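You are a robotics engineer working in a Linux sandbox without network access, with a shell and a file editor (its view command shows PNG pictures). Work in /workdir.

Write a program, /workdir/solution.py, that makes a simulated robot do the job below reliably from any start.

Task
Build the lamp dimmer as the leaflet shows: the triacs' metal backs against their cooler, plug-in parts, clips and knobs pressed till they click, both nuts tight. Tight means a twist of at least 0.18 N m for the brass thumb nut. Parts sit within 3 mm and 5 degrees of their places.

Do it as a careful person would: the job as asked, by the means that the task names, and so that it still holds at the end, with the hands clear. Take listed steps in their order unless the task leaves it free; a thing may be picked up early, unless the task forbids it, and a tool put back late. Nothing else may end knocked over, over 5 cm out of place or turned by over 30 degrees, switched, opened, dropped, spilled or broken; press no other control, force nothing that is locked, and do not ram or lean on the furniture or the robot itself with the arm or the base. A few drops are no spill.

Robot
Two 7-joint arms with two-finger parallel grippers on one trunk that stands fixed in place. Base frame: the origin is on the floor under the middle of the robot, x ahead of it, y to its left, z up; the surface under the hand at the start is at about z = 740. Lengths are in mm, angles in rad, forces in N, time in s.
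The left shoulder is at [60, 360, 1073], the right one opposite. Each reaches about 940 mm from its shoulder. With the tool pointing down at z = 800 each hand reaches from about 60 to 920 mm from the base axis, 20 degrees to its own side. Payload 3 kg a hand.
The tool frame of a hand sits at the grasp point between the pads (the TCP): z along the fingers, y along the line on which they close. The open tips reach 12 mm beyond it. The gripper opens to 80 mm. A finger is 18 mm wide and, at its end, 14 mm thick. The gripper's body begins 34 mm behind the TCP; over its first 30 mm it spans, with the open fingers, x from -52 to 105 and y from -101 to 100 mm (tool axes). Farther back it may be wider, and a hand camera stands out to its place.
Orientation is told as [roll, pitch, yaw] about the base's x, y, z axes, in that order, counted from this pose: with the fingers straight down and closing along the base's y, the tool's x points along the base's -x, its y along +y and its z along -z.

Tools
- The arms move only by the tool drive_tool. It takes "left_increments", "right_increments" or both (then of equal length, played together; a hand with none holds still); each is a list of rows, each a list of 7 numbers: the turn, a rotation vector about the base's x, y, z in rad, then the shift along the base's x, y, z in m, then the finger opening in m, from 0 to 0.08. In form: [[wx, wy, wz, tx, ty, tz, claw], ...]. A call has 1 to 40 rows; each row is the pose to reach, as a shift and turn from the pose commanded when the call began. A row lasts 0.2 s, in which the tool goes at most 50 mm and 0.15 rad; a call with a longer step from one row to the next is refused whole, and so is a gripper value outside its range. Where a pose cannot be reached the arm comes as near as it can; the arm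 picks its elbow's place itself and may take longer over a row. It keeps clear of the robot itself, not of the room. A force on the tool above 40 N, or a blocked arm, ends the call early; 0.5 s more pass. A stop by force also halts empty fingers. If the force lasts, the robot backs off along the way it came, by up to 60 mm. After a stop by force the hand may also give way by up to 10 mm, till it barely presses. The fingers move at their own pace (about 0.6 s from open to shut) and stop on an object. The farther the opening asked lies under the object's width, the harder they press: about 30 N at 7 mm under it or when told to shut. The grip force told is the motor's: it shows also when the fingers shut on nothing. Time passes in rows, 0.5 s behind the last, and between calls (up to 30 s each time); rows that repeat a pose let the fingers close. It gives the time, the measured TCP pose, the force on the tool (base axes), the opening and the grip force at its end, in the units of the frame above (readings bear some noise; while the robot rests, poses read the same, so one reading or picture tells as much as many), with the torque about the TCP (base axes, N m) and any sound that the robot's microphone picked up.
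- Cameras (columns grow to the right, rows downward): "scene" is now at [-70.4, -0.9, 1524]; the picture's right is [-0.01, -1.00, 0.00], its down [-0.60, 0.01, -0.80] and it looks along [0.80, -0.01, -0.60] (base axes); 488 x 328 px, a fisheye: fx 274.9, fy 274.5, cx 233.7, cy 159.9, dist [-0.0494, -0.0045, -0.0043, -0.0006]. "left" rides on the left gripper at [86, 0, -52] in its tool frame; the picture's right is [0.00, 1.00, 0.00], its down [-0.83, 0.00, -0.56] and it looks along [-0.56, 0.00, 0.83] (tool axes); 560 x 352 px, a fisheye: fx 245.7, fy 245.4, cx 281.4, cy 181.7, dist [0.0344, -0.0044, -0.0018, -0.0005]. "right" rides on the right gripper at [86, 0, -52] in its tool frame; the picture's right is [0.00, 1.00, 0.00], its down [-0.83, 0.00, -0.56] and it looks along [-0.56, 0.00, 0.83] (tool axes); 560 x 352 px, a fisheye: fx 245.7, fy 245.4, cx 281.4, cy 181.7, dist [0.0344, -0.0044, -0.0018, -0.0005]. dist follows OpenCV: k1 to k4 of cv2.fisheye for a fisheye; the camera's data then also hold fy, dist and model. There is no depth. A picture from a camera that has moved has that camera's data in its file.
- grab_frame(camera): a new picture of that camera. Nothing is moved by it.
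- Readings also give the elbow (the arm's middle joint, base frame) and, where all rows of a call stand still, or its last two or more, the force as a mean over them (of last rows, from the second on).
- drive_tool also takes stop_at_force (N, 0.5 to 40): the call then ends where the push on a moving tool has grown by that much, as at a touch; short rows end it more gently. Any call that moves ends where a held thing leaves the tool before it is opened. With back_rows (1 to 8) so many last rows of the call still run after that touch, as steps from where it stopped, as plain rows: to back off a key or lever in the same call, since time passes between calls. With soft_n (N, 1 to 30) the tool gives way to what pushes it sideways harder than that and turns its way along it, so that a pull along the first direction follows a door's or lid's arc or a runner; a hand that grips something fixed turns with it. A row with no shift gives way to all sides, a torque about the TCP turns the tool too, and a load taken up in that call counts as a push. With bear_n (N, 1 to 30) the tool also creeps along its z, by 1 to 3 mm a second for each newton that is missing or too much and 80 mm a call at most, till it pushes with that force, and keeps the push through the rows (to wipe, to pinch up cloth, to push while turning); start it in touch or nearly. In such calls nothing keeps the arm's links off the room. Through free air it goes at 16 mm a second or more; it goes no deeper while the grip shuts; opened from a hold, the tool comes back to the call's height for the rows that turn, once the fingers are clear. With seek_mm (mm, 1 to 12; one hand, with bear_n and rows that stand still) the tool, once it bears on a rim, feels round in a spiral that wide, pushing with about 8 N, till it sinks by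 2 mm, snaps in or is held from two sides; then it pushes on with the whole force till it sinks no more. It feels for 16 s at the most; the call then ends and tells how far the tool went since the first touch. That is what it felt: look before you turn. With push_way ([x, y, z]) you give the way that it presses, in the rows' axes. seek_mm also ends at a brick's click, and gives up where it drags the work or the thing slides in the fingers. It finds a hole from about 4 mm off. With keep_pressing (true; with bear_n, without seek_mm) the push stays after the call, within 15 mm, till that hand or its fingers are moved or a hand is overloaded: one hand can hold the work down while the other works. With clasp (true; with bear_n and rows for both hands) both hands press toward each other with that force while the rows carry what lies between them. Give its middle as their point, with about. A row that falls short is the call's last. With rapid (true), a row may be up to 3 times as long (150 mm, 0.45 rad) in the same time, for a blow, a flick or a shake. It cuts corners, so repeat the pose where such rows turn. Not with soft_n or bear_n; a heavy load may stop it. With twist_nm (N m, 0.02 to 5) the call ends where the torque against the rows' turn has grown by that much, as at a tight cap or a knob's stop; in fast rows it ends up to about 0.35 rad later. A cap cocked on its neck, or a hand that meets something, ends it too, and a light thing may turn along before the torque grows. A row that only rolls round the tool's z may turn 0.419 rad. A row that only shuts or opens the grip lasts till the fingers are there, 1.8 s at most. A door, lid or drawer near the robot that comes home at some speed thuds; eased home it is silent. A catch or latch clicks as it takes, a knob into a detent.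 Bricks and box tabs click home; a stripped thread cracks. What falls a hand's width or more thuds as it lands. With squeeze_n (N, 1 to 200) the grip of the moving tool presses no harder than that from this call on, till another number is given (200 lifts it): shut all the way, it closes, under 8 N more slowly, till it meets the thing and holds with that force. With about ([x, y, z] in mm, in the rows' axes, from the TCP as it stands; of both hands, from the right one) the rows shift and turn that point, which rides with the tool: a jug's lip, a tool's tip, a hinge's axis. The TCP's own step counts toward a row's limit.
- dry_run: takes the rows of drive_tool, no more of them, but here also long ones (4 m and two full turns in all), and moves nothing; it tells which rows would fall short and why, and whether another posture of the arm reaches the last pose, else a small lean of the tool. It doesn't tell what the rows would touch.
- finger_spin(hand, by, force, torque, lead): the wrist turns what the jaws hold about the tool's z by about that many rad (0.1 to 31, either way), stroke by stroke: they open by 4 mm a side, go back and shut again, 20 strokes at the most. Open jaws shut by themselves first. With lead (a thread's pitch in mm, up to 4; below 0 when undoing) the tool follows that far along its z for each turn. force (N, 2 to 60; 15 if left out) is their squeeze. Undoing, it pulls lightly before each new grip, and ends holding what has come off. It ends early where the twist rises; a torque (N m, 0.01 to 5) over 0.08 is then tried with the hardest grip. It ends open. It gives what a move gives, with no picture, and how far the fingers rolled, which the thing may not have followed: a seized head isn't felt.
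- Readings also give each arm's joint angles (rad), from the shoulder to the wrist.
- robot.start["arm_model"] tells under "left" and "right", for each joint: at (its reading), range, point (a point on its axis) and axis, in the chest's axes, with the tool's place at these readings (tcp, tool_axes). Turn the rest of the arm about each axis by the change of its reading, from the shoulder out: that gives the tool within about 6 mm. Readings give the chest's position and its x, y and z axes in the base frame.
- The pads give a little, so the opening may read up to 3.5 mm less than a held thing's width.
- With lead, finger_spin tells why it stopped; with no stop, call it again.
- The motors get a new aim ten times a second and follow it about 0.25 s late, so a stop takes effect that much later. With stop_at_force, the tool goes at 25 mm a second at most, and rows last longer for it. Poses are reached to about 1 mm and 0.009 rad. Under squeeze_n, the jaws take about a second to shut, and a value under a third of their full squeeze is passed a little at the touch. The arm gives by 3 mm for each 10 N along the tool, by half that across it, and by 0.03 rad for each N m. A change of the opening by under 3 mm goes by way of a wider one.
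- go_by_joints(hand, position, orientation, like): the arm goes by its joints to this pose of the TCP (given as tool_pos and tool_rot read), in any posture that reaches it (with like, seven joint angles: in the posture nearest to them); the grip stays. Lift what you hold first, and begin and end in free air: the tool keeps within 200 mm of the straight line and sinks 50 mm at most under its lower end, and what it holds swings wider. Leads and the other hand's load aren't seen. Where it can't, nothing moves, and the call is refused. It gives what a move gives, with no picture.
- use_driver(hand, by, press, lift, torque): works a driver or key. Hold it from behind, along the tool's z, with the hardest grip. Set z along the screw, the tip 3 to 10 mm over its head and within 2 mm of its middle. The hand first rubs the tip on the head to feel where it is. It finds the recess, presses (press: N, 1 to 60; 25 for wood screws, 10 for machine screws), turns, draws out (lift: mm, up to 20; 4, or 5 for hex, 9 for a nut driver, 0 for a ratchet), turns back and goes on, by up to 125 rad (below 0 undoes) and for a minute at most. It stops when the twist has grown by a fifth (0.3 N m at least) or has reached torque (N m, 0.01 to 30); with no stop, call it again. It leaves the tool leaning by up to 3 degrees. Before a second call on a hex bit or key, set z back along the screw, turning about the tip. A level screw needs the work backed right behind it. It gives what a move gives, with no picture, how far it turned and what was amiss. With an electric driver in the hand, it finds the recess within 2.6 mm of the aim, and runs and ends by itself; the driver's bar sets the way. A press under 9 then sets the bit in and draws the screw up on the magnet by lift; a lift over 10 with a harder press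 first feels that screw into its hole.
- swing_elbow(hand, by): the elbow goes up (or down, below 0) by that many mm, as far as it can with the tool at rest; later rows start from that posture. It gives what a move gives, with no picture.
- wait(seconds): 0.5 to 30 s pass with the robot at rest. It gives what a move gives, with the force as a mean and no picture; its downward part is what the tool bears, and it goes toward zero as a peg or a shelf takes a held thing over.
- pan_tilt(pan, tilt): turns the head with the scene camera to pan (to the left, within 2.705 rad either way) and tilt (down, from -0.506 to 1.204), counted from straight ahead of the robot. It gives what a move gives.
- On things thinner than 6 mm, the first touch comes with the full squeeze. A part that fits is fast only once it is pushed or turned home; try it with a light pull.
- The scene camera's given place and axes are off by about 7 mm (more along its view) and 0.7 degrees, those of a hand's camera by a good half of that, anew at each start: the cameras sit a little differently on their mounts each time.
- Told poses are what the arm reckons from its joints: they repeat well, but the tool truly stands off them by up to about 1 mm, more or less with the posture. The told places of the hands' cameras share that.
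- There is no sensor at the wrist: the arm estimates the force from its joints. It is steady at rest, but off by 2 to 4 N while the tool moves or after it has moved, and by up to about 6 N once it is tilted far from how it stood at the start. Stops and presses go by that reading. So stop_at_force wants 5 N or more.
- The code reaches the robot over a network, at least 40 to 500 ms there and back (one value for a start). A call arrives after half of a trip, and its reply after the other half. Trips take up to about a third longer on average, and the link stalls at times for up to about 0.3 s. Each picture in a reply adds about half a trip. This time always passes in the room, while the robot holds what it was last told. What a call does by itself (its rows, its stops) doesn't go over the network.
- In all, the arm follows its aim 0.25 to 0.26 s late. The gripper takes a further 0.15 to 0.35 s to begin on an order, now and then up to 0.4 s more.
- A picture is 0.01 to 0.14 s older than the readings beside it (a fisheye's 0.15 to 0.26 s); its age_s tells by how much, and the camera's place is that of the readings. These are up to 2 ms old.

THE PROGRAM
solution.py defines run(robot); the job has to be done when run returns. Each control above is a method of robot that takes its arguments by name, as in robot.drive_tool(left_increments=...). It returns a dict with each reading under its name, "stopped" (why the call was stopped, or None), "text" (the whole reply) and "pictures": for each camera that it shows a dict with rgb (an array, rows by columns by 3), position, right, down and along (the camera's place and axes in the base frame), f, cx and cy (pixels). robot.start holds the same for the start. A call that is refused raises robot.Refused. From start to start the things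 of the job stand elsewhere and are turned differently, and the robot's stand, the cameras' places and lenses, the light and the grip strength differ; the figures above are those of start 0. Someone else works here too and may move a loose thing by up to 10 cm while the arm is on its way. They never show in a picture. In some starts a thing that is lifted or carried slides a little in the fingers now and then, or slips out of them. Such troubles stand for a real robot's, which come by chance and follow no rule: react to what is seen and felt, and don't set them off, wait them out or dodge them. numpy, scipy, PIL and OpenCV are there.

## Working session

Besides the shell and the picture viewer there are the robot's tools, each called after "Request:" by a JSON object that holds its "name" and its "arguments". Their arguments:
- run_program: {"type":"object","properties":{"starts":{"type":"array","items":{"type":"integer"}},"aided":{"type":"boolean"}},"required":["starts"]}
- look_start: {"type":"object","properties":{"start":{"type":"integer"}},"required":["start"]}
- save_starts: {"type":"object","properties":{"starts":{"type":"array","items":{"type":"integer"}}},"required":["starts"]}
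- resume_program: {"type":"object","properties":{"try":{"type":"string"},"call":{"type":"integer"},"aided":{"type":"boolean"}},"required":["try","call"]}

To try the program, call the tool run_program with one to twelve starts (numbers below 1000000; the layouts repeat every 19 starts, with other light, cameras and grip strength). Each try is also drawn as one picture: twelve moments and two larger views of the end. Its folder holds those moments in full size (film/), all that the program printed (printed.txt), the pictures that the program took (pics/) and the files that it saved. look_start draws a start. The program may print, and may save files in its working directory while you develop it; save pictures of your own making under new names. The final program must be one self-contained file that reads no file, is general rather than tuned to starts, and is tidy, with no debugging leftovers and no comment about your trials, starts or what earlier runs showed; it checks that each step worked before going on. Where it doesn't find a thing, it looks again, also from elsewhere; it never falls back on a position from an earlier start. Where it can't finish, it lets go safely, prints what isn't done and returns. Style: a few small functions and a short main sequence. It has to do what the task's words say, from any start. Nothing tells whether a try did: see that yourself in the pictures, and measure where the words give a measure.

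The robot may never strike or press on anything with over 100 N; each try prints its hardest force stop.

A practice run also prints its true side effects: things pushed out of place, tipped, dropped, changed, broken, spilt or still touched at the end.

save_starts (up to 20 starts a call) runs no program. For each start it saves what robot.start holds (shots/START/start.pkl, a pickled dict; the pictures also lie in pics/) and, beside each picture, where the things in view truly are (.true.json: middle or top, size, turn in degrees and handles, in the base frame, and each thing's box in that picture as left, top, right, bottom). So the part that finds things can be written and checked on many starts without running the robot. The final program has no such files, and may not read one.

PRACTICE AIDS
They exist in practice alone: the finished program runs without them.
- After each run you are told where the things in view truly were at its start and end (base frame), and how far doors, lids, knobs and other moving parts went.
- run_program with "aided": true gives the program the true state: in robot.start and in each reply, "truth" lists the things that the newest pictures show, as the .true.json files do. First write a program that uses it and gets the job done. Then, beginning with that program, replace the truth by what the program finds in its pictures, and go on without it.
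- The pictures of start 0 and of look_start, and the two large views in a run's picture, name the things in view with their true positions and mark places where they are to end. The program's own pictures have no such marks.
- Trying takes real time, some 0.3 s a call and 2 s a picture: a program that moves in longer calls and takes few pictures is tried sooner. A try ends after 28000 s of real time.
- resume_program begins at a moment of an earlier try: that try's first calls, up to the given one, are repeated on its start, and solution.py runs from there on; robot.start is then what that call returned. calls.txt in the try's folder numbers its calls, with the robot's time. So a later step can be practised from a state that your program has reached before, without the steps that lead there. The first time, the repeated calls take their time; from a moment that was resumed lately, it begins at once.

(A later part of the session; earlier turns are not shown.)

```bash
cd /workdir && cat src/e_arm.py src/f_cell.py
```

```text
# ---------------------------------------------------------------- arms

DOWN = pose(axes=np.diag([-1., 1., -1.]))


class Arm:
    """One arm: its kinematics, its moves and its camera."""

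    def __init__(self, robot, side):
        self.robot, self.side, self.sign = robot, side, 1 if side == 'left' else -1
        model, chest = robot.start['arm_model'][side], pose(robot.start['chest position'], np.array(robot.start['chest axes']).T)
        self.zero, self.limits = np.array(model['at']), np.array(model['range'])
        self.pivots, self.axes = apply(chest, np.array(model['point'])), unit(np.array(model['axis']) @ chest[:3, :3].T)
        self.rest = chest @ pose(model['tcp'], np.array(model['tool_axes']).T)
        self.cross = np.cross(np.eye(3), self.axes[:, None])
        self.held, self.grip = None, np.eye(4)
        self.read(robot.start)
        self.aim, self.opening = self.T, self.width
        self.mount, self.white = inv(self.T) @ camera_pose(robot.start['pictures'][side]), np.ones(3)

    def read(self, reply):
        def value(name):
            return np.array(reply[f'{self.side}_{name}'], float)
        self.reply, self.q, self.width = reply, value('joint angles'), float(value('width'))
        self.T = pose(value('tool_pos'), Rotation.from_euler('xyz', value('tool_rot')).as_matrix()) @ DOWN
        self.force, self.squeeze = value('ft_force'), float(value('grip_force'))
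        if self.held:
            self.held.T = self.T @ self.grip
        return reply

    def frames(self, q):
        """For rows of joint angles: the tool's poses, the joints' places and their axes."""
        angle = (q - self.zero)[..., None, None]
        steps = np.zeros(q.shape + (4, 4))
        steps[..., :3, :3] = np.eye(3) + np.sin(angle) * self.cross + (1 - np.cos(angle)) * (self.cross @ self.cross)
        steps[..., :3, 3], steps[..., 3, 3] = self.pivots - (steps[..., :3, :3] @ self.pivots[..., None])[..., 0], 1
        for k in range(1, 7):
            steps[:, k] = steps[:, k - 1] @ steps[:, k]
        turns = steps[..., :3, :3]
        return steps[:, 6] @ self.rest, (turns @ self.pivots[..., None])[..., 0] + steps[..., :3, 3], (turns @ self.axes[..., None])[..., 0]

    def solve(self, poses, near=None):
        """Joint angles for each pose, with the elbow up, and a cost that is infinite out of reach."""
        seeds = np.array([[0, .3, 0, 1.8, 0, 1.2, roll] for roll in (-2.7, -.8, 1.1)])
        q = np.tile(seeds, (len(poses), 1)) if near is None else np.array(np.broadcast_to(near, (len(poses), 7)))
        goal = np.repeat(poses, len(q) // len(poses), 0)
        low, high = self.limits[:, 0] + .2, self.limits[:, 1] - .2
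        low[3] = .7
        liked, stiff = np.array([0, 0, 0, 2, 0, 1.1, -.8]), np.array([.05, .02, 1, .02, .05, .05, .01])
        for damping in np.geomspace(.02, 2e-5, 22):
            tool, pivots, axes = self.frames(q)
            twist = np.cross(tool[:, :3, :3], goal[:, :3, :3], axis=1).sum(2) / 2
            miss = np.c_[(goal[:, :3, 3] - tool[:, :3, 3]) / 300, unit(twist) * np.radians(apart(tool, goal)[1])[:, None]]
            slopes = np.concatenate([np.cross(axes, tool[:, None, :3, 3] - pivots) / 300, axes], 2)
            over = q - np.clip(q, low + .15, high - .15)
            weight = damping * (stiff + .2 + 20 * (over != 0))
            pull = damping * (stiff * (liked - q) - 20 * over)
            step = np.linalg.solve(slopes @ slopes.swapaxes(1, 2) + weight[:, None] * np.eye(7),
                                   slopes @ miss[..., None] + pull[..., None])[..., 0]
            q = np.clip(q + step * np.minimum(1, .5 / (np.abs(step).max(1, keepdims=True) + 1e-9)), low, high)
        mm, degrees = apart(self.frames(q)[0], goal)
        cost = np.abs(q[:, 2]) + .1 * np.abs(q - self.q).sum(1) + 3 * np.abs(q - np.clip(q, low + .25, high - .25)).sum(1)
        cost = np.where((mm < 1.5) & (degrees < .5), cost, np.inf).reshape(len(poses), -1)
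        row, best = np.arange(len(poses)), cost.argmin(1)
        return q.reshape(len(poses), -1, 7)[row, best], cost[row, best]

    def links(self, q):
        """Poses of balls that cover the arm from the elbow to the wrist."""
        pivots = self.frames(q)[1]
        places = pivots[:, 3, None] + (pivots[:, 5] - pivots[:, 3])[:, None] * np.linspace(0, 1, 6)[:, None]
        return nudge(np.concatenate([places, 0 * places], 2).reshape(-1, 6))

    def body(self):
        """The hand and the arm as things."""
        return [Thing(hand(round(self.width * 2) / 2), self.T)] + [Thing(LINK, T) for T in self.links(self.q[None])]

    def room(self, q, things, limit=25., tools=None, load=True):
        """How far the hand, its load and the arm stay from the things at rows of joint angles."""
        tools = self.frames(q)[0] if tools is None else tools
        gap = np.minimum(gaps(hand(round(self.width)), tools, things, limit),
                         gaps(LINK, self.links(q), things, limit).reshape(len(q), -1).min(1))
        if self.held and load:
            gap = np.minimum(gap, gaps(self.held.shape, tools @ self.grip, things, limit))
        return gap

    def swing(self, q, T=None, splits=3):
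        """Goes to a posture by the joints; where that is refused, in shorter stretches and at last by rows."""
        way = np.linspace(self.q, q, 9)
        tools = self.frames(way)[0]
        T = tools[-1] if T is None else T
        with warnings.catch_warnings():
            warnings.simplefilter('ignore')
            angles = Rotation.from_matrix((T @ DOWN)[:3, :3]).as_euler('xyz')
        try:
            self.read(self.robot.go_by_joints(hand=self.side, position=T[:3, 3].tolist(),
                                              orientation=angles.tolist(), like=q.tolist()))
            self.aim = T
        except self.robot.Refused:
            if splits and np.abs(q - self.q).max() > .9:
                self.swing(way[4], None, splits - 1)
                return self.swing(q, T, splits - 1)
            self.move(*tools[1:-1], T, pace=30, rest=1)
        if self.reply['stopped'] or apart(self.T, T)[0] > 10:
            self.aim = self.T
            raise Trouble(f'the {self.side} arm did not get there: {self.reply["stopped"] or "it fell short"}')

    def move(self, *poses, opening=None, pace=35., rest=0, **options):
        """Drives the tool along straight lines through the poses; returns the reply."""
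        self.opening = self.opening if opening is None else float(np.clip(opening, 0, 80))
        start, path = self.aim, [self.aim]
        for T in poses:
            last = path[-1]
            spin = Rotation.from_matrix(T[:3, :3] @ last[:3, :3].T).as_rotvec()
            count = int(max(norm(T[:3, 3] - last[:3, 3]) / pace, norm(spin) / .12)) + 1
            path += [pose(last[:3, 3] + (T[:3, 3] - last[:3, 3]) * k, Rotation.from_rotvec(spin * k).as_matrix() @ last[:3, :3])
                     for k in np.arange(1, count + 1) / count]
        rows = [[*Rotation.from_matrix(T[:3, :3] @ start[:3, :3].T).as_rotvec().tolist(),
                 *((T[:3, 3] - start[:3, 3]) / 1000).tolist(), self.opening / 1000]
                for T in (path[1:] or path) + path[-1:] * rest]
        if len(rows) > 40:
            raise Trouble('the way is too long for one move')
        reply = self.read(self.robot.drive_tool(**{f'{self.side}_increments': rows}, **options))
        gave_way = reply['stopped'] or 'bear_n' in options or 'soft_n' in options or apart(self.T, path[-1])[0] > 8
        self.aim = self.T if gave_way else path[-1]
        return reply

    def steer(self, T, **options):
        """Goes straight to a pose and takes up what the arm falls short of it."""
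        for _ in range(3):
            self.move(T @ inv(self.T) @ self.aim, pace=15, rest=1, **options)
            mm, degrees = apart(self.T, T)
            if self.reply['stopped'] or mm < .2 and degrees < .3:
                break
        return self.reply

    def look(self, hands):
        picture = self.robot.grab_frame(camera=self.side)['pictures'][self.side]
        view = View(picture, self.T @ self.mount, hands, self.white)
        view.arm, view.tool = self, self.T
        return view


def camera_pose(picture):
    u, _, v = np.linalg.svd(np.array([picture['right'], picture['down'], picture['along']]).T)
    return pose(picture['position'], u @ v)


# ---------------------------------------------------------------- the work place

class Cell:
    """The two arms and all that is known to stand on the bench."""

    def __init__(self, robot):
        self.robot, self.arms = robot, [Arm(robot, 'left'), Arm(robot, 'right')]
        self.kit, self.fixed, self.parts, self.leaflet, self.ground = np.eye(4), [], [], [], None

    @property
    def built(self):
        return [part for part in self.parts if part.built_in]

    @property
    def loose(self):
        return [part for part in self.parts if not part.built_in]

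    def set_kit(self, T):
        self.kit, self.fixed = T, [Thing(shape, T) for shape in (KIT, TABLE, WALL, *HOLDERS)]

    def things(self, *left_out):
        return [t for t in self.fixed + self.leaflet + self.parts if t not in left_out]

    def other(self, arm):
        return self.arms[1 - self.arms.index(arm)]

    def obstacles(self, arm):
        return self.things(arm.held) + self.other(arm).body()

    def look(self, arm):
        return arm.look(arm.body()[:1] + self.other(arm).body())

    def home(self, arm):
        return shift(430, 350 * arm.sign, 1030) @ DOWN

    def is_parked(self, arm):
        return norm((arm.T - self.home(arm))[:2, 3]) < 10 and arm.T[2, 3] > 1020

    def park(self, arm):
        if not self.is_parked(arm):
            self.travel(arm, self.home(arm))

    def travel(self, arm, T, q=None):
        """Takes the hand through free air to a pose, by a way that is clear; a parked arm makes way for it."""
        if q is None:
            q, cost = (a[0] for a in arm.solve(T[None]))
            if np.isinf(cost):
                raise Trouble(f'a pose is out of reach of the {arm.side} arm')
        other = self.other(arm)
        if self.is_parked(other) and other.T[2, 3] < 1200 and arm.room(np.linspace(arm.q, q, 9), other.body(), 50).min() < 50:
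            self.travel(other, shift(z=370) @ self.home(other))
        things = self.obstacles(arm)
        first, last = arm.room(np.array([arm.q, q]), things, 18)
        for route in self.routes(arm, T, q) if last > -1 else []:
            stops = [arm.q, *route, q]
            path = np.vstack([np.linspace(a, b, int(np.abs(b - a) @ [40, 40, 25, 30, 12, 12, 6]) + 2) for a, b in zip(stops, stops[1:])])
            places = arm.frames(path)[0][:, :3, 3]
            needed = np.minimum(first + np.clip(norm(places - places[0]) - 15, 0, None) / 12,
                                last + np.clip(norm(places - places[-1]) - 15, 0, None) / 12)
            if (arm.room(path, things, 18) >= np.minimum(needed, 18) - 1.5).all():
                for stop in route:
                    arm.swing(stop)
                return arm.swing(q, T)
        raise Trouble(f'no clear way for the {arm.side} arm')

    def routes(self, arm, T, q):
        """Lists of stops on the way, from the straight way to wide detours."""
        yield []
        home = arm.solve(self.home(arm)[None])[0][0]
        for lift, back, away in ((70, 0, 0), (0, 0, 70), (140, 40, 0), (60, 120, 0), (80, 0, 120), (220, 100, 0)):
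            raised = [shift(*unit(arm.pivots[0, :2] - P[:2, 3]) * back, lift) @ P @ shift(z=-away) for P in (arm.T, T)]
            first, last = arm.solve(np.array(raised), np.array([arm.q, q]))[0]
            yield from ([first], [last], [first, last], [first, home, last])

    def viewpoint(self, arm, target, near, seen=(), along=(0, 0, 0), avoid=()):
        """A pose from which the camera sees the target points well, unlike the views seen, and along a line."""
        centre = target.mean(0)
        tools = VIEW_TURNS.copy()
        sight = (tools @ arm.mount)[:, :3, :3] @ VIEW_SPOTS[:, :, None]
        distance = VIEW_RANGES * near
        tools[:, :3, 3] = centre - sight[..., 0] * distance[:, None] - tools[:, :3, :3] @ arm.mount[:3, 3]
        cost = 2.5 * np.log(VIEW_RANGES) + apart(tools, arm.T)[1] / 150 + 2 * (1 - VIEW_SPOTS[:, 2]) + (1 + tools[:, 2, 2])
        cost -= 4 * np.abs(sight[..., 0] @ along)
        for view in seen:
            cost += 4 * np.clip((sight[..., 0] @ unit(centre - view.eye)) ** 2 - .35, 0, 1)
        eyes = np.repeat((tools @ arm.mount)[:, :3, 3], len(target), 0)
        rays = np.tile(target, (len(tools), 1)) - eyes
        hidden = cast(self.obstacles(arm), eyes, unit(rays))[0] < norm(rays) - 2
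        cost += 5 * hidden.reshape(len(tools), -1).mean(1)
        things, best = self.obstacles(arm) + list(avoid), (np.inf,)
        for chunk in np.array_split(np.argsort(cost), len(cost) // 60):
            chunk = chunk[gaps(hand(round(arm.width)), tools[chunk], things, 20) >= 20] if cost[chunk[0]] + 1.5 < best[0] else []
            if len(chunk):
                q, strain = arm.solve(tools[chunk])
                strain += (45 - arm.room(q, self.other(arm).body(), 45)) / 12
                total = np.where(arm.room(q, things, 20) >= 18, cost[chunk] + strain, np.inf)
                if total.min() < best[0]:
                    best = total.min(), tools[chunk[total.argmin()]], q[total.argmin()]
        if np.isinf(best[0]):
            raise Trouble('no place to look from')
        return best[1:]


VIEW_TURNS, VIEW_SPOTS, VIEW_RANGES = (np.array(column) for column in zip(*[
    (turn('z', yaw) @ turn('y', pitch) @ DOWN, unit(np.array([across, down, 1])), far)
    for yaw in range(0, 360, 30) for pitch in (-35, -15, 5, 25) for across in (-.5, 0, .5) for down in (-.35, .05)
    for far in (1, 1.25, 1.55, 1.9, 2.3, 2.8)]))


# ---------------------------------------------------------------- first look round

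def ground_map(views, T, xs, ys, value):
    """The mean over the views of a value of the colours, on a grid in the plane z = 0 of a frame."""
    points = apply(T, np.stack([*np.meshgrid(xs, ys, indexing='ij'), np.zeros((len(xs), len(ys)))], -1))
    total, count = 0, 1e-3
    for view in views:
        pixels = view.project(points)
        total, count = total + value(view.colours(pixels)) * view.shows(pixels), count + view.shows(pixels)
    return total / count


def blueness(rgb):
    return np.clip(np.log((np.abs(rgb[..., 2]) + 8) / (np.abs(rgb[..., 0]) + 8)), -.3, .7)


def find_pale(views, T, xs, ys, yaws, outside):
    """The pose, in a plane, at which pale turns into the table's blue along an outline.

    outside(points) tells how far points lie outside of the outline."""
    blue = cv2.GaussianBlur(ground_map(views, T, xs, ys, blueness).astype(np.float32), None, 1.5)
    grid = np.stack(np.meshgrid(np.arange(-420., 421, 4), np.arange(-420., 421, 4), indexing='ij'), -1)
    best = []
    for yaw in yaws:
        far = outside(grid @ turn('z', yaw)[:2, :2])
        rim = np.sign(far) * (np.abs(far) < 26)
        answer = cv2.filter2D(blue - blue.mean(), -1, rim.astype(np.float32), borderType=cv2.BORDER_CONSTANT)
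        i, j = np.unravel_index(answer.argmax(), answer.shape)
        best.append((answer.max(), xs[i], ys[j], yaw))
    _, x, y, yaw = max(best)
    return T @ shift(x, y) @ turn('z', yaw)


def find_kit(views):
    return find_pale(views, shift(z=748), np.arange(150., 1200, 4), np.arange(-750., 750, 4), range(-114, -65, 3),
                     lambda p: (np.abs(p) - [380, 150]).max(-1))


def find_leaflet(views, kit):
    return find_pale(views, kit @ shift(z=-8), np.arange(-500., 500, 4), np.arange(156., 480, 4), range(-30, 31, 2),
                     lambda p: np.maximum(np.abs(p[..., 0]) - 210, -p[..., 1]) + 99 * (p[..., 1] > 50))


def balance(cell, arm, views):
    """Scales the camera's colours so that the mat is white."""
    points = apply(cell.kit, np.array([(x, y, 0.) for x in range(-360, 361, 15) for y in range(-135, 136, 15) if abs(x) > 130 or abs(y) > 95]))
    seen = np.vstack([view.colours(view.project(points)[None])[0][view.shows(view.project(points))] for view in views])
    light = np.argsort(seen.sum(1))[int(.5 * len(seen)):int(.9 * len(seen))]
    arm.white = np.median(seen[light], 0)
    for view in views:
        view.rgb /= arm.white.astype(np.float32)


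def centre_on_pads(arm, views):
    """Shifts the camera's mount till the pads fall on what is dark in all its pictures."""
    steps = np.array(list(itertools.product(np.arange(-15, 15.1, 1.5), repeat=3)))
    score = 0
    for view in views:
        pads = Thing(view.hands[0].shape, np.eye(4))
        camera, view.T = view.T, arm.mount
        point, _, normal, contrast = outline(view, pads, [], 80)
        view.T = camera
        pixels = view.pixels(apply(inv(arm.mount), point) - steps[:, None])
        light = View.colours(view, (pixels + 2 * normal)).mean(-1) - View.colours(view, (pixels - 2 * normal)).mean(-1)
        score = score + np.clip(light, -.3, .3) @ np.sign(contrast.mean(1))
    arm.mount = arm.mount @ shift(*steps[score.argmax()])


def calibrate(cell, views):
    """Finds the kit's pose and how the cameras sit, from the edges of the kit and of the fingers."""
    def placed(step):
        return cell.kit @ nudge(step[:6]), [arm.mount @ nudge(s) for arm, s in zip(cell.arms, step[6:].reshape(2, 6))]

    def sights(step):
        (kit, mounts), rows = placed(step), []
        for view in views:
            camera, kit_things = view.tool @ mounts[cell.arms.index(view.arm)], [Thing(KIT, kit), Thing(TABLE, kit)]
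            rows += [(view, camera, kit_things[0], kit_things[1:] + view.hands), (view, camera, view.hands[0], kit_things)]
        return rows

    for spread, reaches in (([10, 10, 1, 1e-6, 1e-6, .03] + ([1.5] * 3 + [.01] * 3) * 2, (12, 9, 6, 4)),
                            ([3, 3, 1, 1e-6, 1e-6, .01] + ([2] * 3 + [.01] * 3) * 2, (3, 3, 2, 2))):
        step, evidence = adjust(sights, spread, reaches)
        kit, (cell.arms[0].mount, cell.arms[1].mount) = placed(step)
        cell.set_kit(kit)
    for view in views:
        view.T = view.tool @ view.arm.mount
    return evidence.mean()


def sweep(cell, arm, shifted=0):
    """Pictures from above of the arm's half of the bench, with the fingers at several openings."""
    cell.park(cell.other(arm))
    views = []
    for x, y, yaw, opening in ((360, -210, 0, 80), (380, -50, 0, 80), (200, -40, 0, 55), (170, -210, 0, 55),
                               (0, -150, 0, 30), (110, -20, 75, 80)):
        eye = apply(cell.kit, np.array([[-arm.sign * (x + shifted), y + shifted, 225.]]))[0]
        tools = np.array([turn('z', -arm.sign * yaw) @ turn('y', pitch) @ DOWN for pitch in (8, 0, -8, -16, -24)])
        tools[:, :3, 3] = eye - tools[:, :3, :3] @ arm.mount[:3, 3]
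        q, cost = arm.solve(tools)
        good = np.flatnonzero(np.isfinite(cost) & (arm.room(q, cell.obstacles(arm)) > 15))
        if len(good):
            if abs(opening - arm.opening) > 1:
                arm.move(opening=opening)
            cell.travel(arm, tools[good[0]], q[good[0]])
            views.append(cell.look(arm))
    return views


def get_bearings(cell):
    """Finds the kit and calibrates the cameras; returns pictures of the whole bench."""
    start = cell.robot.start['pictures']
    first = [View(picture, camera_pose(picture), [], np.ones(3)) for picture in start.values()]
    cell.set_kit(find_kit(first))
    cell.leaflet = [Thing(LEAFLET, cell.kit @ shift(x, 180, -8)) for x in (-400, 0, 400)]
    views = []
    for arm in cell.arms:
        own = sweep(cell, arm)
        balance(cell, arm, own)
        centre_on_pads(arm, own)
        views += own
    if calibrate(cell, views) < .3:
        raise Trouble('the kit is not where the pictures seemed to show it')
    cell.leaflet, cell.ground = [Thing(LEAFLET, find_leaflet(views, cell.kit))], Ground(cell.kit)
    return views
```

```bash
cd /workdir && cat src/g_grips.py
```

```text
# ---------------------------------------------------------------- choosing grips

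def across(axis, middle, size, turned=np.eye(4), cost=0.):
    """A block of a part that the fingers can take across one of its axes."""
    T = {'x': turn('z', -90), 'y': np.eye(4), 'z': turn('x', 90)}[axis]
    return shift(*middle) @ turned @ T, np.abs(T[:3, :3].T @ size), cost


HOLDS = dict(
    board=[across('y', (0, -11, 4.6), (60, 10.3, 9))]
    + [hold for s in BOTH for hold in (across('x', (58 * s, -4, 4.6), (12.3, 27, 9)), across('y', (22 * s, 26, 7), (21, 9.2, 14)))],
    cover=[across('y', (0, 5, 88), (66, 12, 10))],
    cooler=[across('y', (0, 0, 23), (20, 24, 16)), across('x', (0, 2, 23), (19.5, 20, 16), cost=.5), across('z', (0, -10.5, 25), (90, 3, 20))]
    + [hold for s in BOTH for hold in (across('x', (42 * s, 1.5, 7), (8, 21, 14)), across('y', (40 * s, 0, 23), (12, 24, 16)),
                                       across('y', (42 * s, 1.5, 7), (8, 21, 14)), across('x', (39.6 * s, 2, 23), (12.8, 20, 16)))],
    triac=[across(axis, (0, 0, 10.5), (16, 5, 21)) for axis in 'xy'],
    clip=[across(axis, (0, 0, 20.3), (14, 5.3, 10)) for axis in 'xy'] + [across('x', (0, 0, 8), (14, 12, 14), cost=3)],
    choke=[across('x', (0, 0, 16), (11, 21, 21)), across('y', (0, 0, 1.6), (15, 28, 3))]
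    + [across('y', (0, 0, 16), (10, 25, 7), turn('x', a)) for a in range(-45, 46, 15)],
    fuse=[across(axis, (0, 0, 9), (24, 10, 18)) for axis in 'xyz'],
    capacitor=[across(axis, (0, 0, 9.5), (26, 10, 19)) for axis in 'xyz'],
    nut=[across('y', (0, 0, 10), (7, 26, 10))],
    knob=[across('y', (0, 0, 8.5), (7, 23, 17))])


@functools.lru_cache(maxsize=None)
def grips(kind):
    """The ways to hold a kind of part: the tool's poses in its frame, the widths, and how poor each hold is."""
    rows = []
    for H, (a, width, b), extra in HOLDS[kind.name]:
        face = np.stack(np.meshgrid(np.arange(.5 - a / 2, a / 2), 0, np.arange(.5 - b / 2, b / 2)), -1).reshape(-1, 3)
        flips = (0, 180) if kind.folds == 1 or H[2, 1] > .9 else (0,)
        for angle in range(0, 360, 10):
            T = H @ turn('y', angle)
            (x, _, z), weight = apply(turn('y', -angle), face).T, apply(inv(T), kind.mark[None])[0]
            for aside in np.arange(-int(x.max() / 4), int(x.max() / 4) + 1) * 4.:
                under = np.abs(x - aside) < 8.3
                for depth in (3.4, 5, 7, 9, 12, 16):
                    tips = z[under].min() + depth
                    touch = np.c_[x, z][under & (z < tips - 1) & (z > tips - 17)]
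                    if len(touch) > 20 and tips < z.max() + 9:
                        lever = norm(np.r_[touch.mean(0), 0] - weight[[0, 2, 1]]) / np.sqrt(kind.shape.radius)
                        cost = extra + 4 / norm(touch.std(0)) + 40 / len(touch) + .3 * lever + abs(aside - touch[:, 0].mean()) / 12
                        rows += [(T @ shift(aside, 0, tips - 12.1) @ turn('z', flip), round(width), cost) for flip in flips]
    G, width, cost = (np.array(column) for column in zip(*rows))
    free = clearance(G[:, None] @ [shift(z=-back) for back in (0, 10)], width + 3, [Thing(kind.shape, np.eye(4))]) > .6
    return G[free], width[free], cost[free]


def clearance(paths, openings, things, limit=5.):
    """The least gap between the things and the hand along each path of tool poses."""
    gap = np.full(len(paths), float(limit))
    for opening, step in itertools.product(np.unique(openings), range(paths.shape[1])):
        rows = np.flatnonzero((openings == opening) & (gap > 0))
        if len(rows):
            gap[rows] = np.minimum(gap[rows], gaps(hand(int(opening)), paths[rows, step], things, limit))
    return gap


def tilt(tools):
    return np.degrees(np.arccos(np.clip(-tools[..., 2, 2], -1, 1)))


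class Grip:
    """An arm, the pose of its tool in the part's frame, the part's width there, and where the tool is to go."""

    def __init__(self, arm, G, width, cost=0., tool=None, number=None, opening=None):
        self.arm, self.G, self.width, self.cost, self.tool, self.number = arm, G, width, cost, tool, number
        self.opening = opening or width + 8

    def changed(self, **values):
        return Grip(**{**vars(self), **values})

    @property
    def seat(self):
        return self.tool @ inv(self.G)


def options(cell, part, T, lifts, most_tilt, favoured=()):
    """The grips with which the arms can come to a part at a pose, and lift it from there; best first."""
    G, width, cost = grips(part.kind)
    number, things = np.tile(np.arange(len(G)), part.kind.folds), cell.things(part)
    G, width = (part.kind.same[:, None] @ G).reshape(-1, 4, 4), width[number]
    tools = T @ G
    cost = np.where(tilt(tools) <= most_tilt, cost[number] + (tilt(tools) / 40) ** 2 + .3 * RANDOM.random(len(G)), np.inf)
    cost[apply(tools, hand(20).corners)[..., 2].min(1) < cell.kit[2, 3] - 7.5] = np.inf
    rows = np.argsort(cost - 3 * np.isin(number, favoured))[:min(np.isfinite(cost).sum(), 1400)]
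    paths = np.concatenate([tools[rows, None] @ [shift(z=-back) for back in (0, 12, 30, 60)],
                            [shift(z=up) for up in lifts] @ tools[rows, None]], 1)
    gap = clearance(paths, width[rows] + 4, things, 6)
    rows, paths, gap = rows[gap > 1], paths[gap > 1], gap[gap > 1]
    roomy = clearance(paths, width[rows] + 9, things, 2) >= np.minimum(gap, 2)
    cost[rows] += 4 / gap - .6 * roomy
    found = []
    for arm in cell.arms if len(rows) else []:
        q, strain = arm.solve(tools[rows])
        strain += arm.solve(shift(z=max(lifts)) @ tools[rows], q)[1] + arm.solve(tools[rows] @ shift(z=-60), q)[1]
        strain[gaps(LINK, arm.links(q), things, 12).reshape(len(q), -1).min(1) < 12] = np.inf
        found += [Grip(arm, G[k], width[k], cost[k] + more / 6, tools[k], number[k], width[k] + 4 + 5 * wide)
                  for k, more, wide in zip(rows, strain, roomy) if np.isfinite(more)]
    return sorted(found, key=lambda grip: grip.cost)


def pick_options(cell, part, favoured=()):
    return options(cell, part, part.T, (30, 70), 55, favoured)


def seat_options(cell, part, seat):
    """All grips from which an arm can seat the part, each with the tool's best pose at the seat."""
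    found = options(cell, part, seat, (10, 22, part.kind.entry + 35), 2 if part.shape is NUT else 45)
    best = {(grip.arm, grip.number): grip for grip in found[::-1]}
    return [grip.changed(G=same @ grip.G) for grip in best.values() for same in part.kind.same]


def between_hands(pairs):
    """For pairs of grips: the least gap when either hand opens and backs off while the other holds the part."""
    gap, backs = np.full(len(pairs), 6.), [shift(z=-back) for back in (0, 18, 45)]
    for order in pairs, [pair[::-1] for pair in pairs]:
        paths = np.array([inv(holding.G) @ leaving.G for holding, leaving in order])[:, None] @ backs
        held, opened = np.array([(holding.width, leaving.width + 8) for holding, leaving in order]).T
        for width in np.unique(held):
            rows = np.flatnonzero((held == width) & (gap > 0))
            gap[rows] = np.minimum(gap[rows], clearance(paths[rows], opened[rows], [Thing(hand(int(width)), np.eye(4))], 6))
    return gap


def pairings(firsts, seconds, worst=np.inf):
    """The pairs of grips in which one hand can take the part from the other, with their costs; best first."""
    def column(grips, value):
        return np.array([value(grip) for grip in grips], float)

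    if not firsts or not seconds:
        return []
    facing = column(firsts, lambda grip: grip.G[:3, 2]) @ column(seconds, lambda grip: grip.G[:3, 2]).T
    cost = column(firsts, lambda grip: grip.cost)[:, None] + column(seconds, lambda grip: grip.cost) + 2 + 3 * np.clip(facing + .5, 0, 1)
    cost[(facing > -.1) | (column(firsts, lambda grip: grip.arm.sign)[:, None] == column(seconds, lambda grip: grip.arm.sign))] = np.inf
    rows, found = np.flatnonzero(cost + 1 < worst), []
    rows = rows[np.argsort(cost.ravel()[rows] + 1.2 * np.log(RANDOM.random(len(rows))))][:12000]
    for chunk in np.split(rows, range(1000, len(rows), 1000)) if len(rows) else []:
        pairs = [(firsts[row // len(seconds)], seconds[row % len(seconds)]) for row in chunk]
        found += [(total + 8 / gap - 1, *pair) for total, gap, pair in zip(cost.ravel()[chunk], between_hands(pairs), pairs) if gap > 1.5]
        if len(found) > 150:
            break
    return sorted((pairing for pairing in found if pairing[0] < worst), key=lambda pairing: pairing[0])


def meeting(cell, part, first, second):
    """The part's pose low over the mat at which both arms can hold it, with their joint angles, or None."""
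    left, right = (grip.G[:3, 2] for grip in sorted((first, second), key=lambda grip: -grip.arm.sign))
    y = unit(right - left)
    x = unit(np.cross(y, -(left + right) + [.001, .002, .003]))
    upright = inv(pose(part.shape.middle, np.c_[x, y, np.cross(x, y)]))
    poses = np.array([pose(apply(cell.kit, np.array([[0, -115., height]]))[0]) @ turn('z', yaw) @ turn('x', roll) @ turn('y', pitch) @ upright
                      for height in (140, 210) for yaw in (-35, 0, 35) for roll in (-20, 0, 20) for pitch in range(0, 360, 30)])
    cost, angles = (poses[:, 2, 3] - cell.kit[2, 3]) / 70, []
    for grip in first, second:
        q, strain = grip.arm.solve(poses @ grip.G)
        cost += strain + grip.arm.solve(poses @ grip.G @ shift(z=-70), q)[1] + tilt(poses @ grip.G) / 45
        angles.append(q)
    for k in np.argsort(cost)[:min(np.isfinite(cost).sum(), 40)]:
        (a, b), (qa, qb) = (first.arm, second.arm), (q[k:k + 1] for q in angles)
        things = cell.things(part)
        if min(a.room(qa, things + [Thing(LINK, T) for T in b.links(qb)], load=False)[0],
               b.room(qb, things + [Thing(LINK, T) for T in a.links(qa)], load=False)[0]) >= 20:
            return poses[k], qa[0], qb[0]


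def plan(cell, part, places):
    """The grip that takes a part and the grip that seats it, which may be the other hand's; or None."""
    picks, best = pick_options(cell, part, [place.number for place in places]), {(place.arm, place.number): place for place in places}
    direct = [(pick.cost + best[pick.arm, pick.number].cost, pick, best[pick.arm, pick.number]) for pick in picks if (pick.arm, pick.number) in best]
    cost, pick, place = min(direct, key=lambda choice: choice[0], default=(np.inf, None, None))
    for _, first, second in pairings(picks[:600], [] if part.kind.large else places, cost - 2)[:60:4]:
        if meeting(cell, part, first, second):
            return first, second
    return pick and (pick, place.changed(G=pick.G))


# ---------------------------------------------------------------- choosing free places

@functools.lru_cache(maxsize=None)
def hand_room(radius):
    return Shape([drum(0, 0, 2 * radius, 3, 45, 'hand', faint=True), drum(0, 0, min(5 * radius, 210), 45, 150, 'hand', faint=True)], 50)


def lowest(part, T):
    return apply(T, part.shape.corners)[..., 2].min(-1)


def freedom(cell, part, poses):
    """A mark for how much room a hand would have round the part at each pose."""
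    feet = np.array([shift(*(T @ shift(*part.shape.middle))[:2, 3], lowest(part, T)) for T in poses])
    rings = sum(gaps(hand_room(round(part.shape.radius) + more), feet, cell.things(part), 1) > 0 for more in (0, 5, 10, 16, 22))
    return rings + gaps(part.shape, poses, [other for other in cell.loose if other is not part], 60) / 30


def free_place(cell, arm):
    """The tool's pose at which the held part hangs just over a free place of the mat."""
    part, things = arm.held, cell.obstacles(arm)
    lie = upright(part.T) if part.kind.large else part.T if tilt(arm.T) < 35 else DOWN @ arm.grip
    lie = pose(axes=lie[:3, :3]) @ shift(*-part.shape.middle)
    spots = apply(cell.kit, np.array([(x, y, 0.) for x in range(-340, 341, 20) for y in range(-115, 116, 23)]))
    poses = np.array([shift(*spot) @ turn('z', RANDOM.uniform(-1, 1) * (25 if part.kind.large else 100)) @ lie for spot in spots])
    poses[:, 2, 3] += cell.kit[2, 3] - lowest(part, poses)
    cost = norm(spots - part.middle) / 200 + norm(spots - arm.pivots[0]) / 200 - freedom(cell, part, poses)
    cost += 3 * (gaps(part.shape, shift(z=2) @ poses, things, 1) < 0)
    poses = shift(z=18 if part.kind.large else 8) @ poses
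    q, strain = arm.solve(poses @ inv(arm.grip))
    cost = np.where(arm.room(q, things, 3) >= 2, cost + strain / 2, np.inf)
    if np.isinf(cost.min()):
        raise Trouble(f'no place to put the {part.kind.name} down')
    return poses[cost.argmin()] @ inv(arm.grip)


def touches(cell, part, top, ways=(np.eye(4),), least_gap=1.):
    """The arms and poses with which shut fingertips can press on a point of a part and go on along ways; best first."""
    tools = np.array([shift(*top) @ turn('z', yaw) @ turn('y', lean) @ DOWN @ shift(z=-12.1) for yaw in range(0, 360, 15) for lean in (0, -12, 12, -25, 25)])
    paths = np.concatenate([np.array(ways) @ tools[:, None], [shift(z=up) for up in (15, 50)] @ tools[:, None]], 1)
    gap, found = clearance(paths, np.zeros(len(tools)), cell.things(part)), []
    for arm in cell.arms:
        q, strain = arm.solve(tools)
        strain += arm.solve(ways[-1] @ tools, q)[1] + arm.solve(shift(z=50) @ tools, q)[1]
        cost = strain / 6 + tilt(tools) / 12 + 3 / np.maximum(gap, .5)
        found += [(cost[k], arm, tools[k]) for k in np.flatnonzero(np.isfinite(cost) & (gap > least_gap))]
    return [touch[1:] for touch in sorted(found, key=lambda touch: touch[0])]


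def top_of(part):
    """The point of a part's upper side that lies over its coloured body."""
    above = part.mark + [0, 0, 100]
    return above - [0, 0, min(cast([part], above, np.array([[0., 0, -1]]))[0][0], 100)]


def way_out(cell, part):
    """An arm, the pose of its tool and a shift with which the fingertips drag a part to where it has more room; or None."""
    steps = np.array([shift(far * np.cos(way), far * np.sin(way)) for way in np.radians(range(0, 360, 20)) for far in (15, 28, 45, 70)])
    shares = np.linspace(0, 1, 9)[:, None, None]
    paths = np.eye(4) + (steps[:, None] - np.eye(4)) * shares
    gap = gaps(part.shape, (shift(z=3) @ paths @ part.T).reshape(-1, 4, 4), cell.things(part), 1).reshape(len(steps), -1)
    on_table = apply(inv(cell.kit) @ steps, part.middle[None])[:, 0, 1] > -180
    gain = freedom(cell, part, steps @ part.T) - freedom(cell, part, part.T[None]) - norm(steps[:, :3, 3]) / 60 + RANDOM.random(len(steps))
    for k in np.argsort(-gain)[:40]:
        if on_table[k] and gap[k].min() > min(gap[k, 0], 0) - .5:
            for arm, tool in touches(cell, part, top_of(part), paths[k, ::2], -.5):
                return arm, tool, steps[k]
```

```bash
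cd /workdir && cat src/h_steps.py
```

```text
# ---------------------------------------------------------------- finding a part

def survey(cell, views, ruled_out=()):
    """Finds the loose parts anew, the large ones first."""
    cell.parts = cell.built
    levels = (28, 38) * bool(cell.parts) + (85,) * any(part.shape is COVER for part in cell.parts)
    for large in True, False:
        wanted = [kind for kind in KINDS.values() if (kind.shape.radius > 40) == large
                  for _ in kind.seats[sum(part.kind is kind for part in cell.parts):]]
        if wanted:
            cell.parts += spot(wanted, views, cell.things(), cell.ground, levels, ruled_out)


def study(cell, part):
    """Looks at a part from several sides till its pose is certain; returns the views, or None if it is not there."""
    arm = cell.arms[int(apply(inv(cell.kit), part.middle[None])[0, 0] > 0)]
    cell.park(cell.other(arm))
    views, target = [], apply(part.T, part.shape.skin[0][::12])
    while len(views) < 5:
        cell.travel(arm, *cell.viewpoint(arm, target, 110 + part.shape.radius / 2, views))
        views.append(cell.look(arm))
        if len(views) > 1:
            best, *rivals = discover(part, views, cell.things(part), cell.ground.prior(part.shape))
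            rivals = [rival for rival in rivals if rival.score > best.score - 120]
            if best.is_there and best.edge_fit > .42 and not rivals or not best.is_there and len(views) > 2:
                break
            if best.is_there:
                points, colours, _ = part.shape.skin
                telling = np.isin(colours, (COLOUR['pin'], COLOUR['metal']))
                part.T, target = best.T, np.vstack([apply(each.T, points[telling | ~telling.any()][::6]) for each in [best] + rivals])
    if best.is_there:
        part.T = best.T
        return views


def find(cell, kind, seat):
    """A loose part of a kind and close views of it; the whole bench is searched again where none is found."""
    ruled_out = []
    for shifted in 25, -25, 50, None:
        for part in sorted((part for part in cell.loose if part.kind is kind), key=lambda part: apart(part.T, seat)[0]):
            views = study(cell, part)
            if views:
                return part, views
            cell.parts.remove(part)
            ruled_out.append(part)
        if shifted:
            survey(cell, [view for arm in cell.arms for view in sweep(cell, arm, shifted)], ruled_out)
    raise Trouble(f'no {kind.name} is to be seen')


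# ---------------------------------------------------------------- taking and leaving a part

def grasp(cell, part, grip, views=()):
    """From a pose behind the grip, closes in on the part under the camera's eye and takes hold."""
    arm = grip.arm
    for back in 25, 0:
        views = [*views, cell.look(arm)]
        seen = track(part, views[-1:], cell.things(part))
        if not seen.is_there or norm(seen.middle - part.middle) > 5:
            raise Trouble(f'the {part.kind.name} is not where it was')
        part.T = measure(part, views, cell.things(part), 1, 1.5)[0]
        goal = part.T @ grip.G @ shift(z=-back)
        touched = arm.move(goal, stop_at_force=10, rest=1)['stopped']
        if touched and apart(arm.T, goal)[0] > 2:
            raise Trouble(f'the hand met something on its way to the {part.kind.name}')
    arm.steer(arm.T @ shift(z=-.5) if touched else goal)
    arm.move(opening=0, squeeze_n=30)
    if not -4 < arm.width - grip.width < 2.5:
        raise Trouble(f'the fingers did not close on the {part.kind.name} as planned')
    arm.held, arm.grip = part, inv(arm.T) @ part.T
    arm.grip[1, 3] = inv(grip.G)[1, 3]


def pick(cell, part, grip, views):
    arm = grip.arm
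    cell.park(cell.other(arm))
    arm.move(opening=grip.opening)
    cell.travel(arm, grip.tool @ shift(z=-60))
    grasp(cell, part, grip, [view for view in views if view.arm is arm])
    carry(arm, shift(z=25) @ arm.aim, shift(z=75) @ arm.aim, pace=15)


def carry(arm, *poses, **options):
    if arm.move(*poses, **options)['stopped']:
        raise Trouble(f'the {arm.held.kind.name} was not carried on: {arm.reply["stopped"]}')


def in_hand(cell, arm, views):
    """Measures how the part sits in the fingers."""
    part = arm.held
    seen = track(part, views, cell.things(part), (1, .6, 1), (1.5, 2.5, 1.5), arm.T)
    if seen.fit < .36:
        raise Trouble(f'the {part.kind.name} does not sit in the fingers as it did')
    part.T, arm.grip = seen.T, inv(arm.T) @ seen.T


def release(arm, opening, back=60):
    """Lets go and draws the hand back."""
    arm.held = None
    arm.move(opening=opening)
    arm.move(arm.aim @ shift(z=-20), arm.aim @ shift(z=-back), pace=20)


def hand_over(cell, part, first, second, places):
    """Passes the part to the other hand; returns that hand's grip."""
    giver, taker = first.arm, second.arm
    T, q_first, q_second = meeting(cell, part, first, second) or (None,) * 3
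    if T is None:
        raise Trouble('the hands cannot meet')
    taker.move(opening=second.width + 8)
    cell.travel(giver, T @ first.G, q_first)
    waiting = T @ second.G @ shift(z=-65)
    cell.travel(taker, waiting, taker.solve(waiting[None], q_second)[0][0])
    in_hand(cell, giver, [cell.look(giver), cell.look(taker)])
    near = [place.changed(cost=place.cost + apart(place.G, second.G)[1] / 10) for place in places
            if place.arm is taker and place.width == second.width and apart(place.G, second.G)[1] < 35]
    choices = pairings([first.changed(G=inv(giver.grip))], near)
    if not choices:
        raise Trouble(f'the {part.kind.name} cannot be handed over as it sits')
    second = choices[0][2]
    taker.move(part.T @ second.G @ shift(z=-50), rest=1)
    grasp(cell, part, second)
    release(giver, first.width + 8, 70)
    cell.park(giver)
    return second


def push(arm, depth, force):
    """Pushes straight down by up to a depth, or till a force is reached; tells whether something clicked."""
    reply = arm.move(shift(z=-depth) @ arm.aim, stop_at_force=force, pace=3, rest=2)
    return 'snap' in reply.get('heard', '')


def put_down(cell, arm):
    """Leaves the held part at a free place."""
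    cell.park(cell.other(arm))
    tool = free_place(cell, arm)
    cell.travel(arm, shift(z=50) @ tool)
    if not arm.move(shift(z=5) @ tool, stop_at_force=7)['stopped']:
        push(arm, 33, 6)
    release(arm, arm.width + 8)


def reach_for(cell, arm, tool):
    """Sets the shut fingertips down on something."""
    cell.park(cell.other(arm))
    arm.move(opening=0, squeeze_n=10)
    cell.travel(arm, shift(z=50) @ tool)
    arm.move(shift(z=12) @ tool, stop_at_force=10)


def drag(cell, part, arm, tool, step):
    """Slides a part along the ground under the fingertips."""
    reach_for(cell, arm, tool)
    push(arm, 16, 5)
    arm.move(step @ arm.aim, bear_n=7, push_way=[0, 0, -1], pace=5)
    arm.move(shift(z=50) @ arm.aim)
    part.T = step @ part.T


def make_room(cell, part, views):
    """Gets a part out of a tight spot: lifts it elsewhere, or drags it out, or moves its nearest neighbour away."""
    picks = pick_options(cell, part)
    way = None if picks and picks[0].cost < 6 or part.kind.large else way_out(cell, part)
    if way:
        return drag(cell, part, *way)
    if not picks:
        part = min((other for other in cell.loose if other is not part), key=lambda other: gaps(part.shape, part.T[None], [other], 150)[0], default=None)
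        views = part and study(cell, part)
        picks = views and pick_options(cell, part)
    if not picks:
        raise Trouble('there is no way to get at the part')
    pick(cell, part, picks[0], views)
    put_down(cell, picks[0].arm)


# ---------------------------------------------------------------- seating a part

def registered(cell, arm):
    """A new view whose camera pose is corrected on the board, or on the kit while the board is not in."""
    view, mark = cell.look(arm), (cell.built + cell.fixed)[0]
    others = cell.things(mark) + view.hands
    step, _ = adjust(lambda step: [(view, view.T @ nudge(step), mark, others)], [1] * 3 + [.005] * 3, (5, 3, 2, 2))
    view.T = view.T @ nudge(step)
    return view


def bring(cell, arm, seat):
    """Carries the part to just over its seat; returns the arms whose cameras can watch it there."""
    part, watcher, entry = arm.held, cell.other(arm), arm.held.kind.entry
    cell.travel(arm, shift(z=entry + 35) @ seat @ inv(arm.grip))
    in_hand(cell, arm, [cell.look(arm)])
    if gaps(hand(round(arm.width)), (seat @ inv(arm.grip))[None], cell.things(part))[0] < -1.5:
        raise Trouble(f'the {part.kind.name} has slid too far in the fingers')
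    carry(arm, shift(z=entry + 8) @ seat @ inv(arm.grip), stop_at_force=10)
    points = part.shape.skin[0][::4]
    x, _, z = apply(arm.grip, points).T
    way = [Thing(thing.shape, shift(z=up) @ thing.T) for thing in arm.body() + [part] for up in (-entry - 8, -entry / 2, 45 - entry)]
    watcher.move(opening=80)
    try:
        cell.travel(watcher, *cell.viewpoint(watcher, apply(part.T, points[(np.abs(x) > 9) | (z > 12)][::2]),
                                             110 + part.shape.radius / 2, along=arm.T[:3, 1], avoid=way))
        return cell.arms
    except Trouble:
        cell.park(watcher)
        return [arm]


def line_up(cell, arm, eyes, goal):
    """Brings the held part exactly to a pose, watched by the cameras of some arms."""
    for _ in range(3):
        in_hand(cell, arm, [registered(cell, each) for each in eyes])
        mm, degrees = apart(arm.held.T, goal)
        arm.steer(goal @ inv(arm.grip))
        if mm < 1.2 and degrees < 2:
            break


def insert(cell, arm, eyes, seat):
    """Lowers the held part into its seat, feeling for the way in where it catches; tells whether it clicked."""
    part, kind = arm.held, arm.held.kind
    enough = kind.entry - 1.5 if part.shape is NUT else 2.5

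    def left():
        return part.T[2, 3] - seat[2, 3]

    for _ in range(3):
        line_up(cell, arm, eyes, shift(z=kind.entry + 5) @ seat)
        clicked = push(arm, left() + 2, 7)
        if kind.clicks and not clicked:
            clicked = push(arm, left() + 4, 15)
        if not clicked and left() > enough:
            clicked = 'snap' in arm.move(bear_n=12, seek_mm=3, push_way=[0, 0, -1], rest=4).get('heard', '')
            clicked = clicked or push(arm, left() + 2, 7)
        if kind.clicks and not clicked and left() < kind.entry - 2:
            return push(arm, left() + 8, 28)
        if clicked or left() < enough:
            return clicked
        carry(arm, shift(z=kind.entry + 5 - left()) @ arm.aim, pace=8)
    raise Trouble(f'the {kind.name} does not go in')


def height_in_seat(part, seat):
    """How far a part that has found its seat still stands over it; infinite if it lies beside it or askew."""
    off = part.middle - apply(seat, part.shape.middle[None])[0]
    askew = apart(part.T @ part.kind.same, seat)[1].min() > (15 if part.kind.folds > 2 else 10)
    return np.inf if askew or norm(off[:2]) > 3 or not -4 < off[2] < part.kind.entry + 2 else off[2]


def press_home(cell, part, seat):
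    """Presses on the part with the shut fingertips; it has to click, or to lie as low as it can."""
    top = top_of(Part(part.kind, seat))
    for arm, tool in touches(cell, part, top)[:1]:
        reach_for(cell, arm, tool)
        clicked = push(arm, 16, 15) or push(arm, 12, 28)
        left = arm.T[2, 3] - tool[2, 3]
        arm.move(shift(z=50) @ arm.aim)
        if abs(left) < (3.5 if clicked else 2):
            return
    raise Trouble(f'the {part.kind.name} cannot be pressed home')


def tighten(cell, arm, seat):
    """Runs the nut down its stud till it stops twice; the tool is set upright over the stud for each run."""
    cell.park(cell.other(arm))
    arm.held, height, stops = None, arm.T[2, 3] - seat[2, 3] if arm.held else 17, 0
    for _ in range(14):
        place = seat[:2, 3] + np.clip((arm.T - seat)[:2, 3], -.7, .7)
        arm.steer(pose([*place, seat[2, 3] + height], upright(arm.T)[:3, :3]), squeeze_n=200)
        reply = arm.read(cell.robot.finger_spin(hand=arm.side, by=3 if stops else 12, force=25, torque=.32, lead=1))
        arm.aim, height = arm.T, 17
        arm.move(opening=38)
        stops = stops + 1 if any(word in (reply['stopped'] or '') + reply['text'] for word in ('twist', 'too hard')) else 0
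        if stops == 2:
            return
    raise Trouble('the nut does not get tight')


def put_in(cell, part, views, seat):
    """Takes a part, turns it upright if need be and puts it into its seat; tells whether it is fast there."""
    places = seat_options(cell, part, seat)
    first, grip = plan(cell, part, places) or (None, None)
    if not first:
        make_room(cell, part, views)
        raise Trouble(f'the {part.kind.name} had no room to be taken')
    pick(cell, part, first, views)
    if grip.arm is not first.arm:
        grip = hand_over(cell, part, first, grip, places)
    arm, eyes = grip.arm, bring(cell, grip.arm, grip.seat)
    fast = insert(cell, arm, eyes, grip.seat)
    if part.shape is NUT:
        tighten(cell, arm, seat)
        part.T, eyes, fast = seat, [arm], True
    release(arm, max(grip.opening, arm.opening))
    seen = track(part, [registered(cell, each) for each in eyes], cell.things(part))
    part.T = seen.T
    if not seen.is_there or np.isinf(height_in_seat(part, seat)):
        raise Trouble(f'the {part.kind.name} did not stay in its seat')
    return fast


def fasten(cell, part, seat):
    """Gets a part home that stands loose in its seat."""
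    if part.kind.clicks:
        return press_home(cell, part, seat)
    for grip in seat_options(cell, part, seat)[:1]:
        cell.park(cell.other(grip.arm))
        grip.arm.move(opening=38)
        cell.travel(grip.arm, shift(z=50) @ grip.tool)
        tighten(cell, grip.arm, seat)
        return release(grip.arm, 38)
    raise Trouble('the nut is out of reach')


def seat_part(cell, part, views, seat):
    """Sees to it that a part is fast in its seat."""
    loose = part.kind.clicks or part.shape is NUT
    fast = height_in_seat(part, seat) > (99 if loose else 2.5) and put_in(cell, part, views, seat)
    low = height_in_seat(part, seat) < 2.8
    if loose and not (fast and low):
        fasten(cell, part, seat)
    elif not low:
        raise Trouble(f'the {part.kind.name} is not all the way down')
    part.T, part.built_in = part.T if part.shape is BOARD else seat, True


# ---------------------------------------------------------------- the job

def clear_hands(cell):
    """Gets both hands empty and out of the way."""
    for arm in sorted(cell.arms, key=lambda arm: arm.held is not None):
        arm.move()
        if arm.held and (arm.width < 2 or arm.squeeze < 5):
            cell.parts.remove(arm.held)
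            arm.held = None
        if arm.held and not cell.other(arm).held:
            carry(arm, shift(z=max(cell.kit[2, 3] + 100 - lowest(arm.held, arm.held.T), 0)) @ arm.aim, pace=15)
            put_down(cell, arm)
        elif arm.held or arm.room(arm.q[None], cell.obstacles(arm))[0] < 20:
            release(arm, arm.width + 6 * (arm.squeeze > 5))
        cell.park(arm)


def build_in(cell, kind, place):
    """Seats one part of a kind at a place of the board, starting again after each mishap."""
    seat = (cell.built[0].T if cell.built else cell.kit @ shift(z=21.6)) @ place
    for attempt in range(ATTEMPTS):
        try:
            if attempt:
                clear_hands(cell)
            return seat_part(cell, *find(cell, kind, seat), seat)
        except (Trouble, cell.robot.Refused) as trouble:
            print(f'Starting again with the {kind.name}: {trouble}')
    raise Trouble(f'a {kind.name} could not be built in')


def leave(cell):
    """Ends with empty hands; what cannot be carried to a free place is set down where it is."""
    try:
        clear_hands(cell)
    except (Trouble, cell.robot.Refused):
        for arm in cell.arms:
            if arm.held:
                arm.move(shift(z=-300) @ arm.aim, stop_at_force=6)
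                release(arm, arm.width + 8)


def run(robot):
    cell = Cell(robot)
    try:
        survey(cell, get_bearings(cell))
        for kind in KINDS.values():
            for place in kind.seats:
                build_in(cell, kind, place)
    except (Trouble, robot.Refused) as trouble:
        missing = [kind.name for kind in KINDS.values() for _ in kind.seats][len(cell.built):]
        print(f'Not done, as {trouble}. Not built in: {", ".join(missing)}.')
    leave(cell)
```

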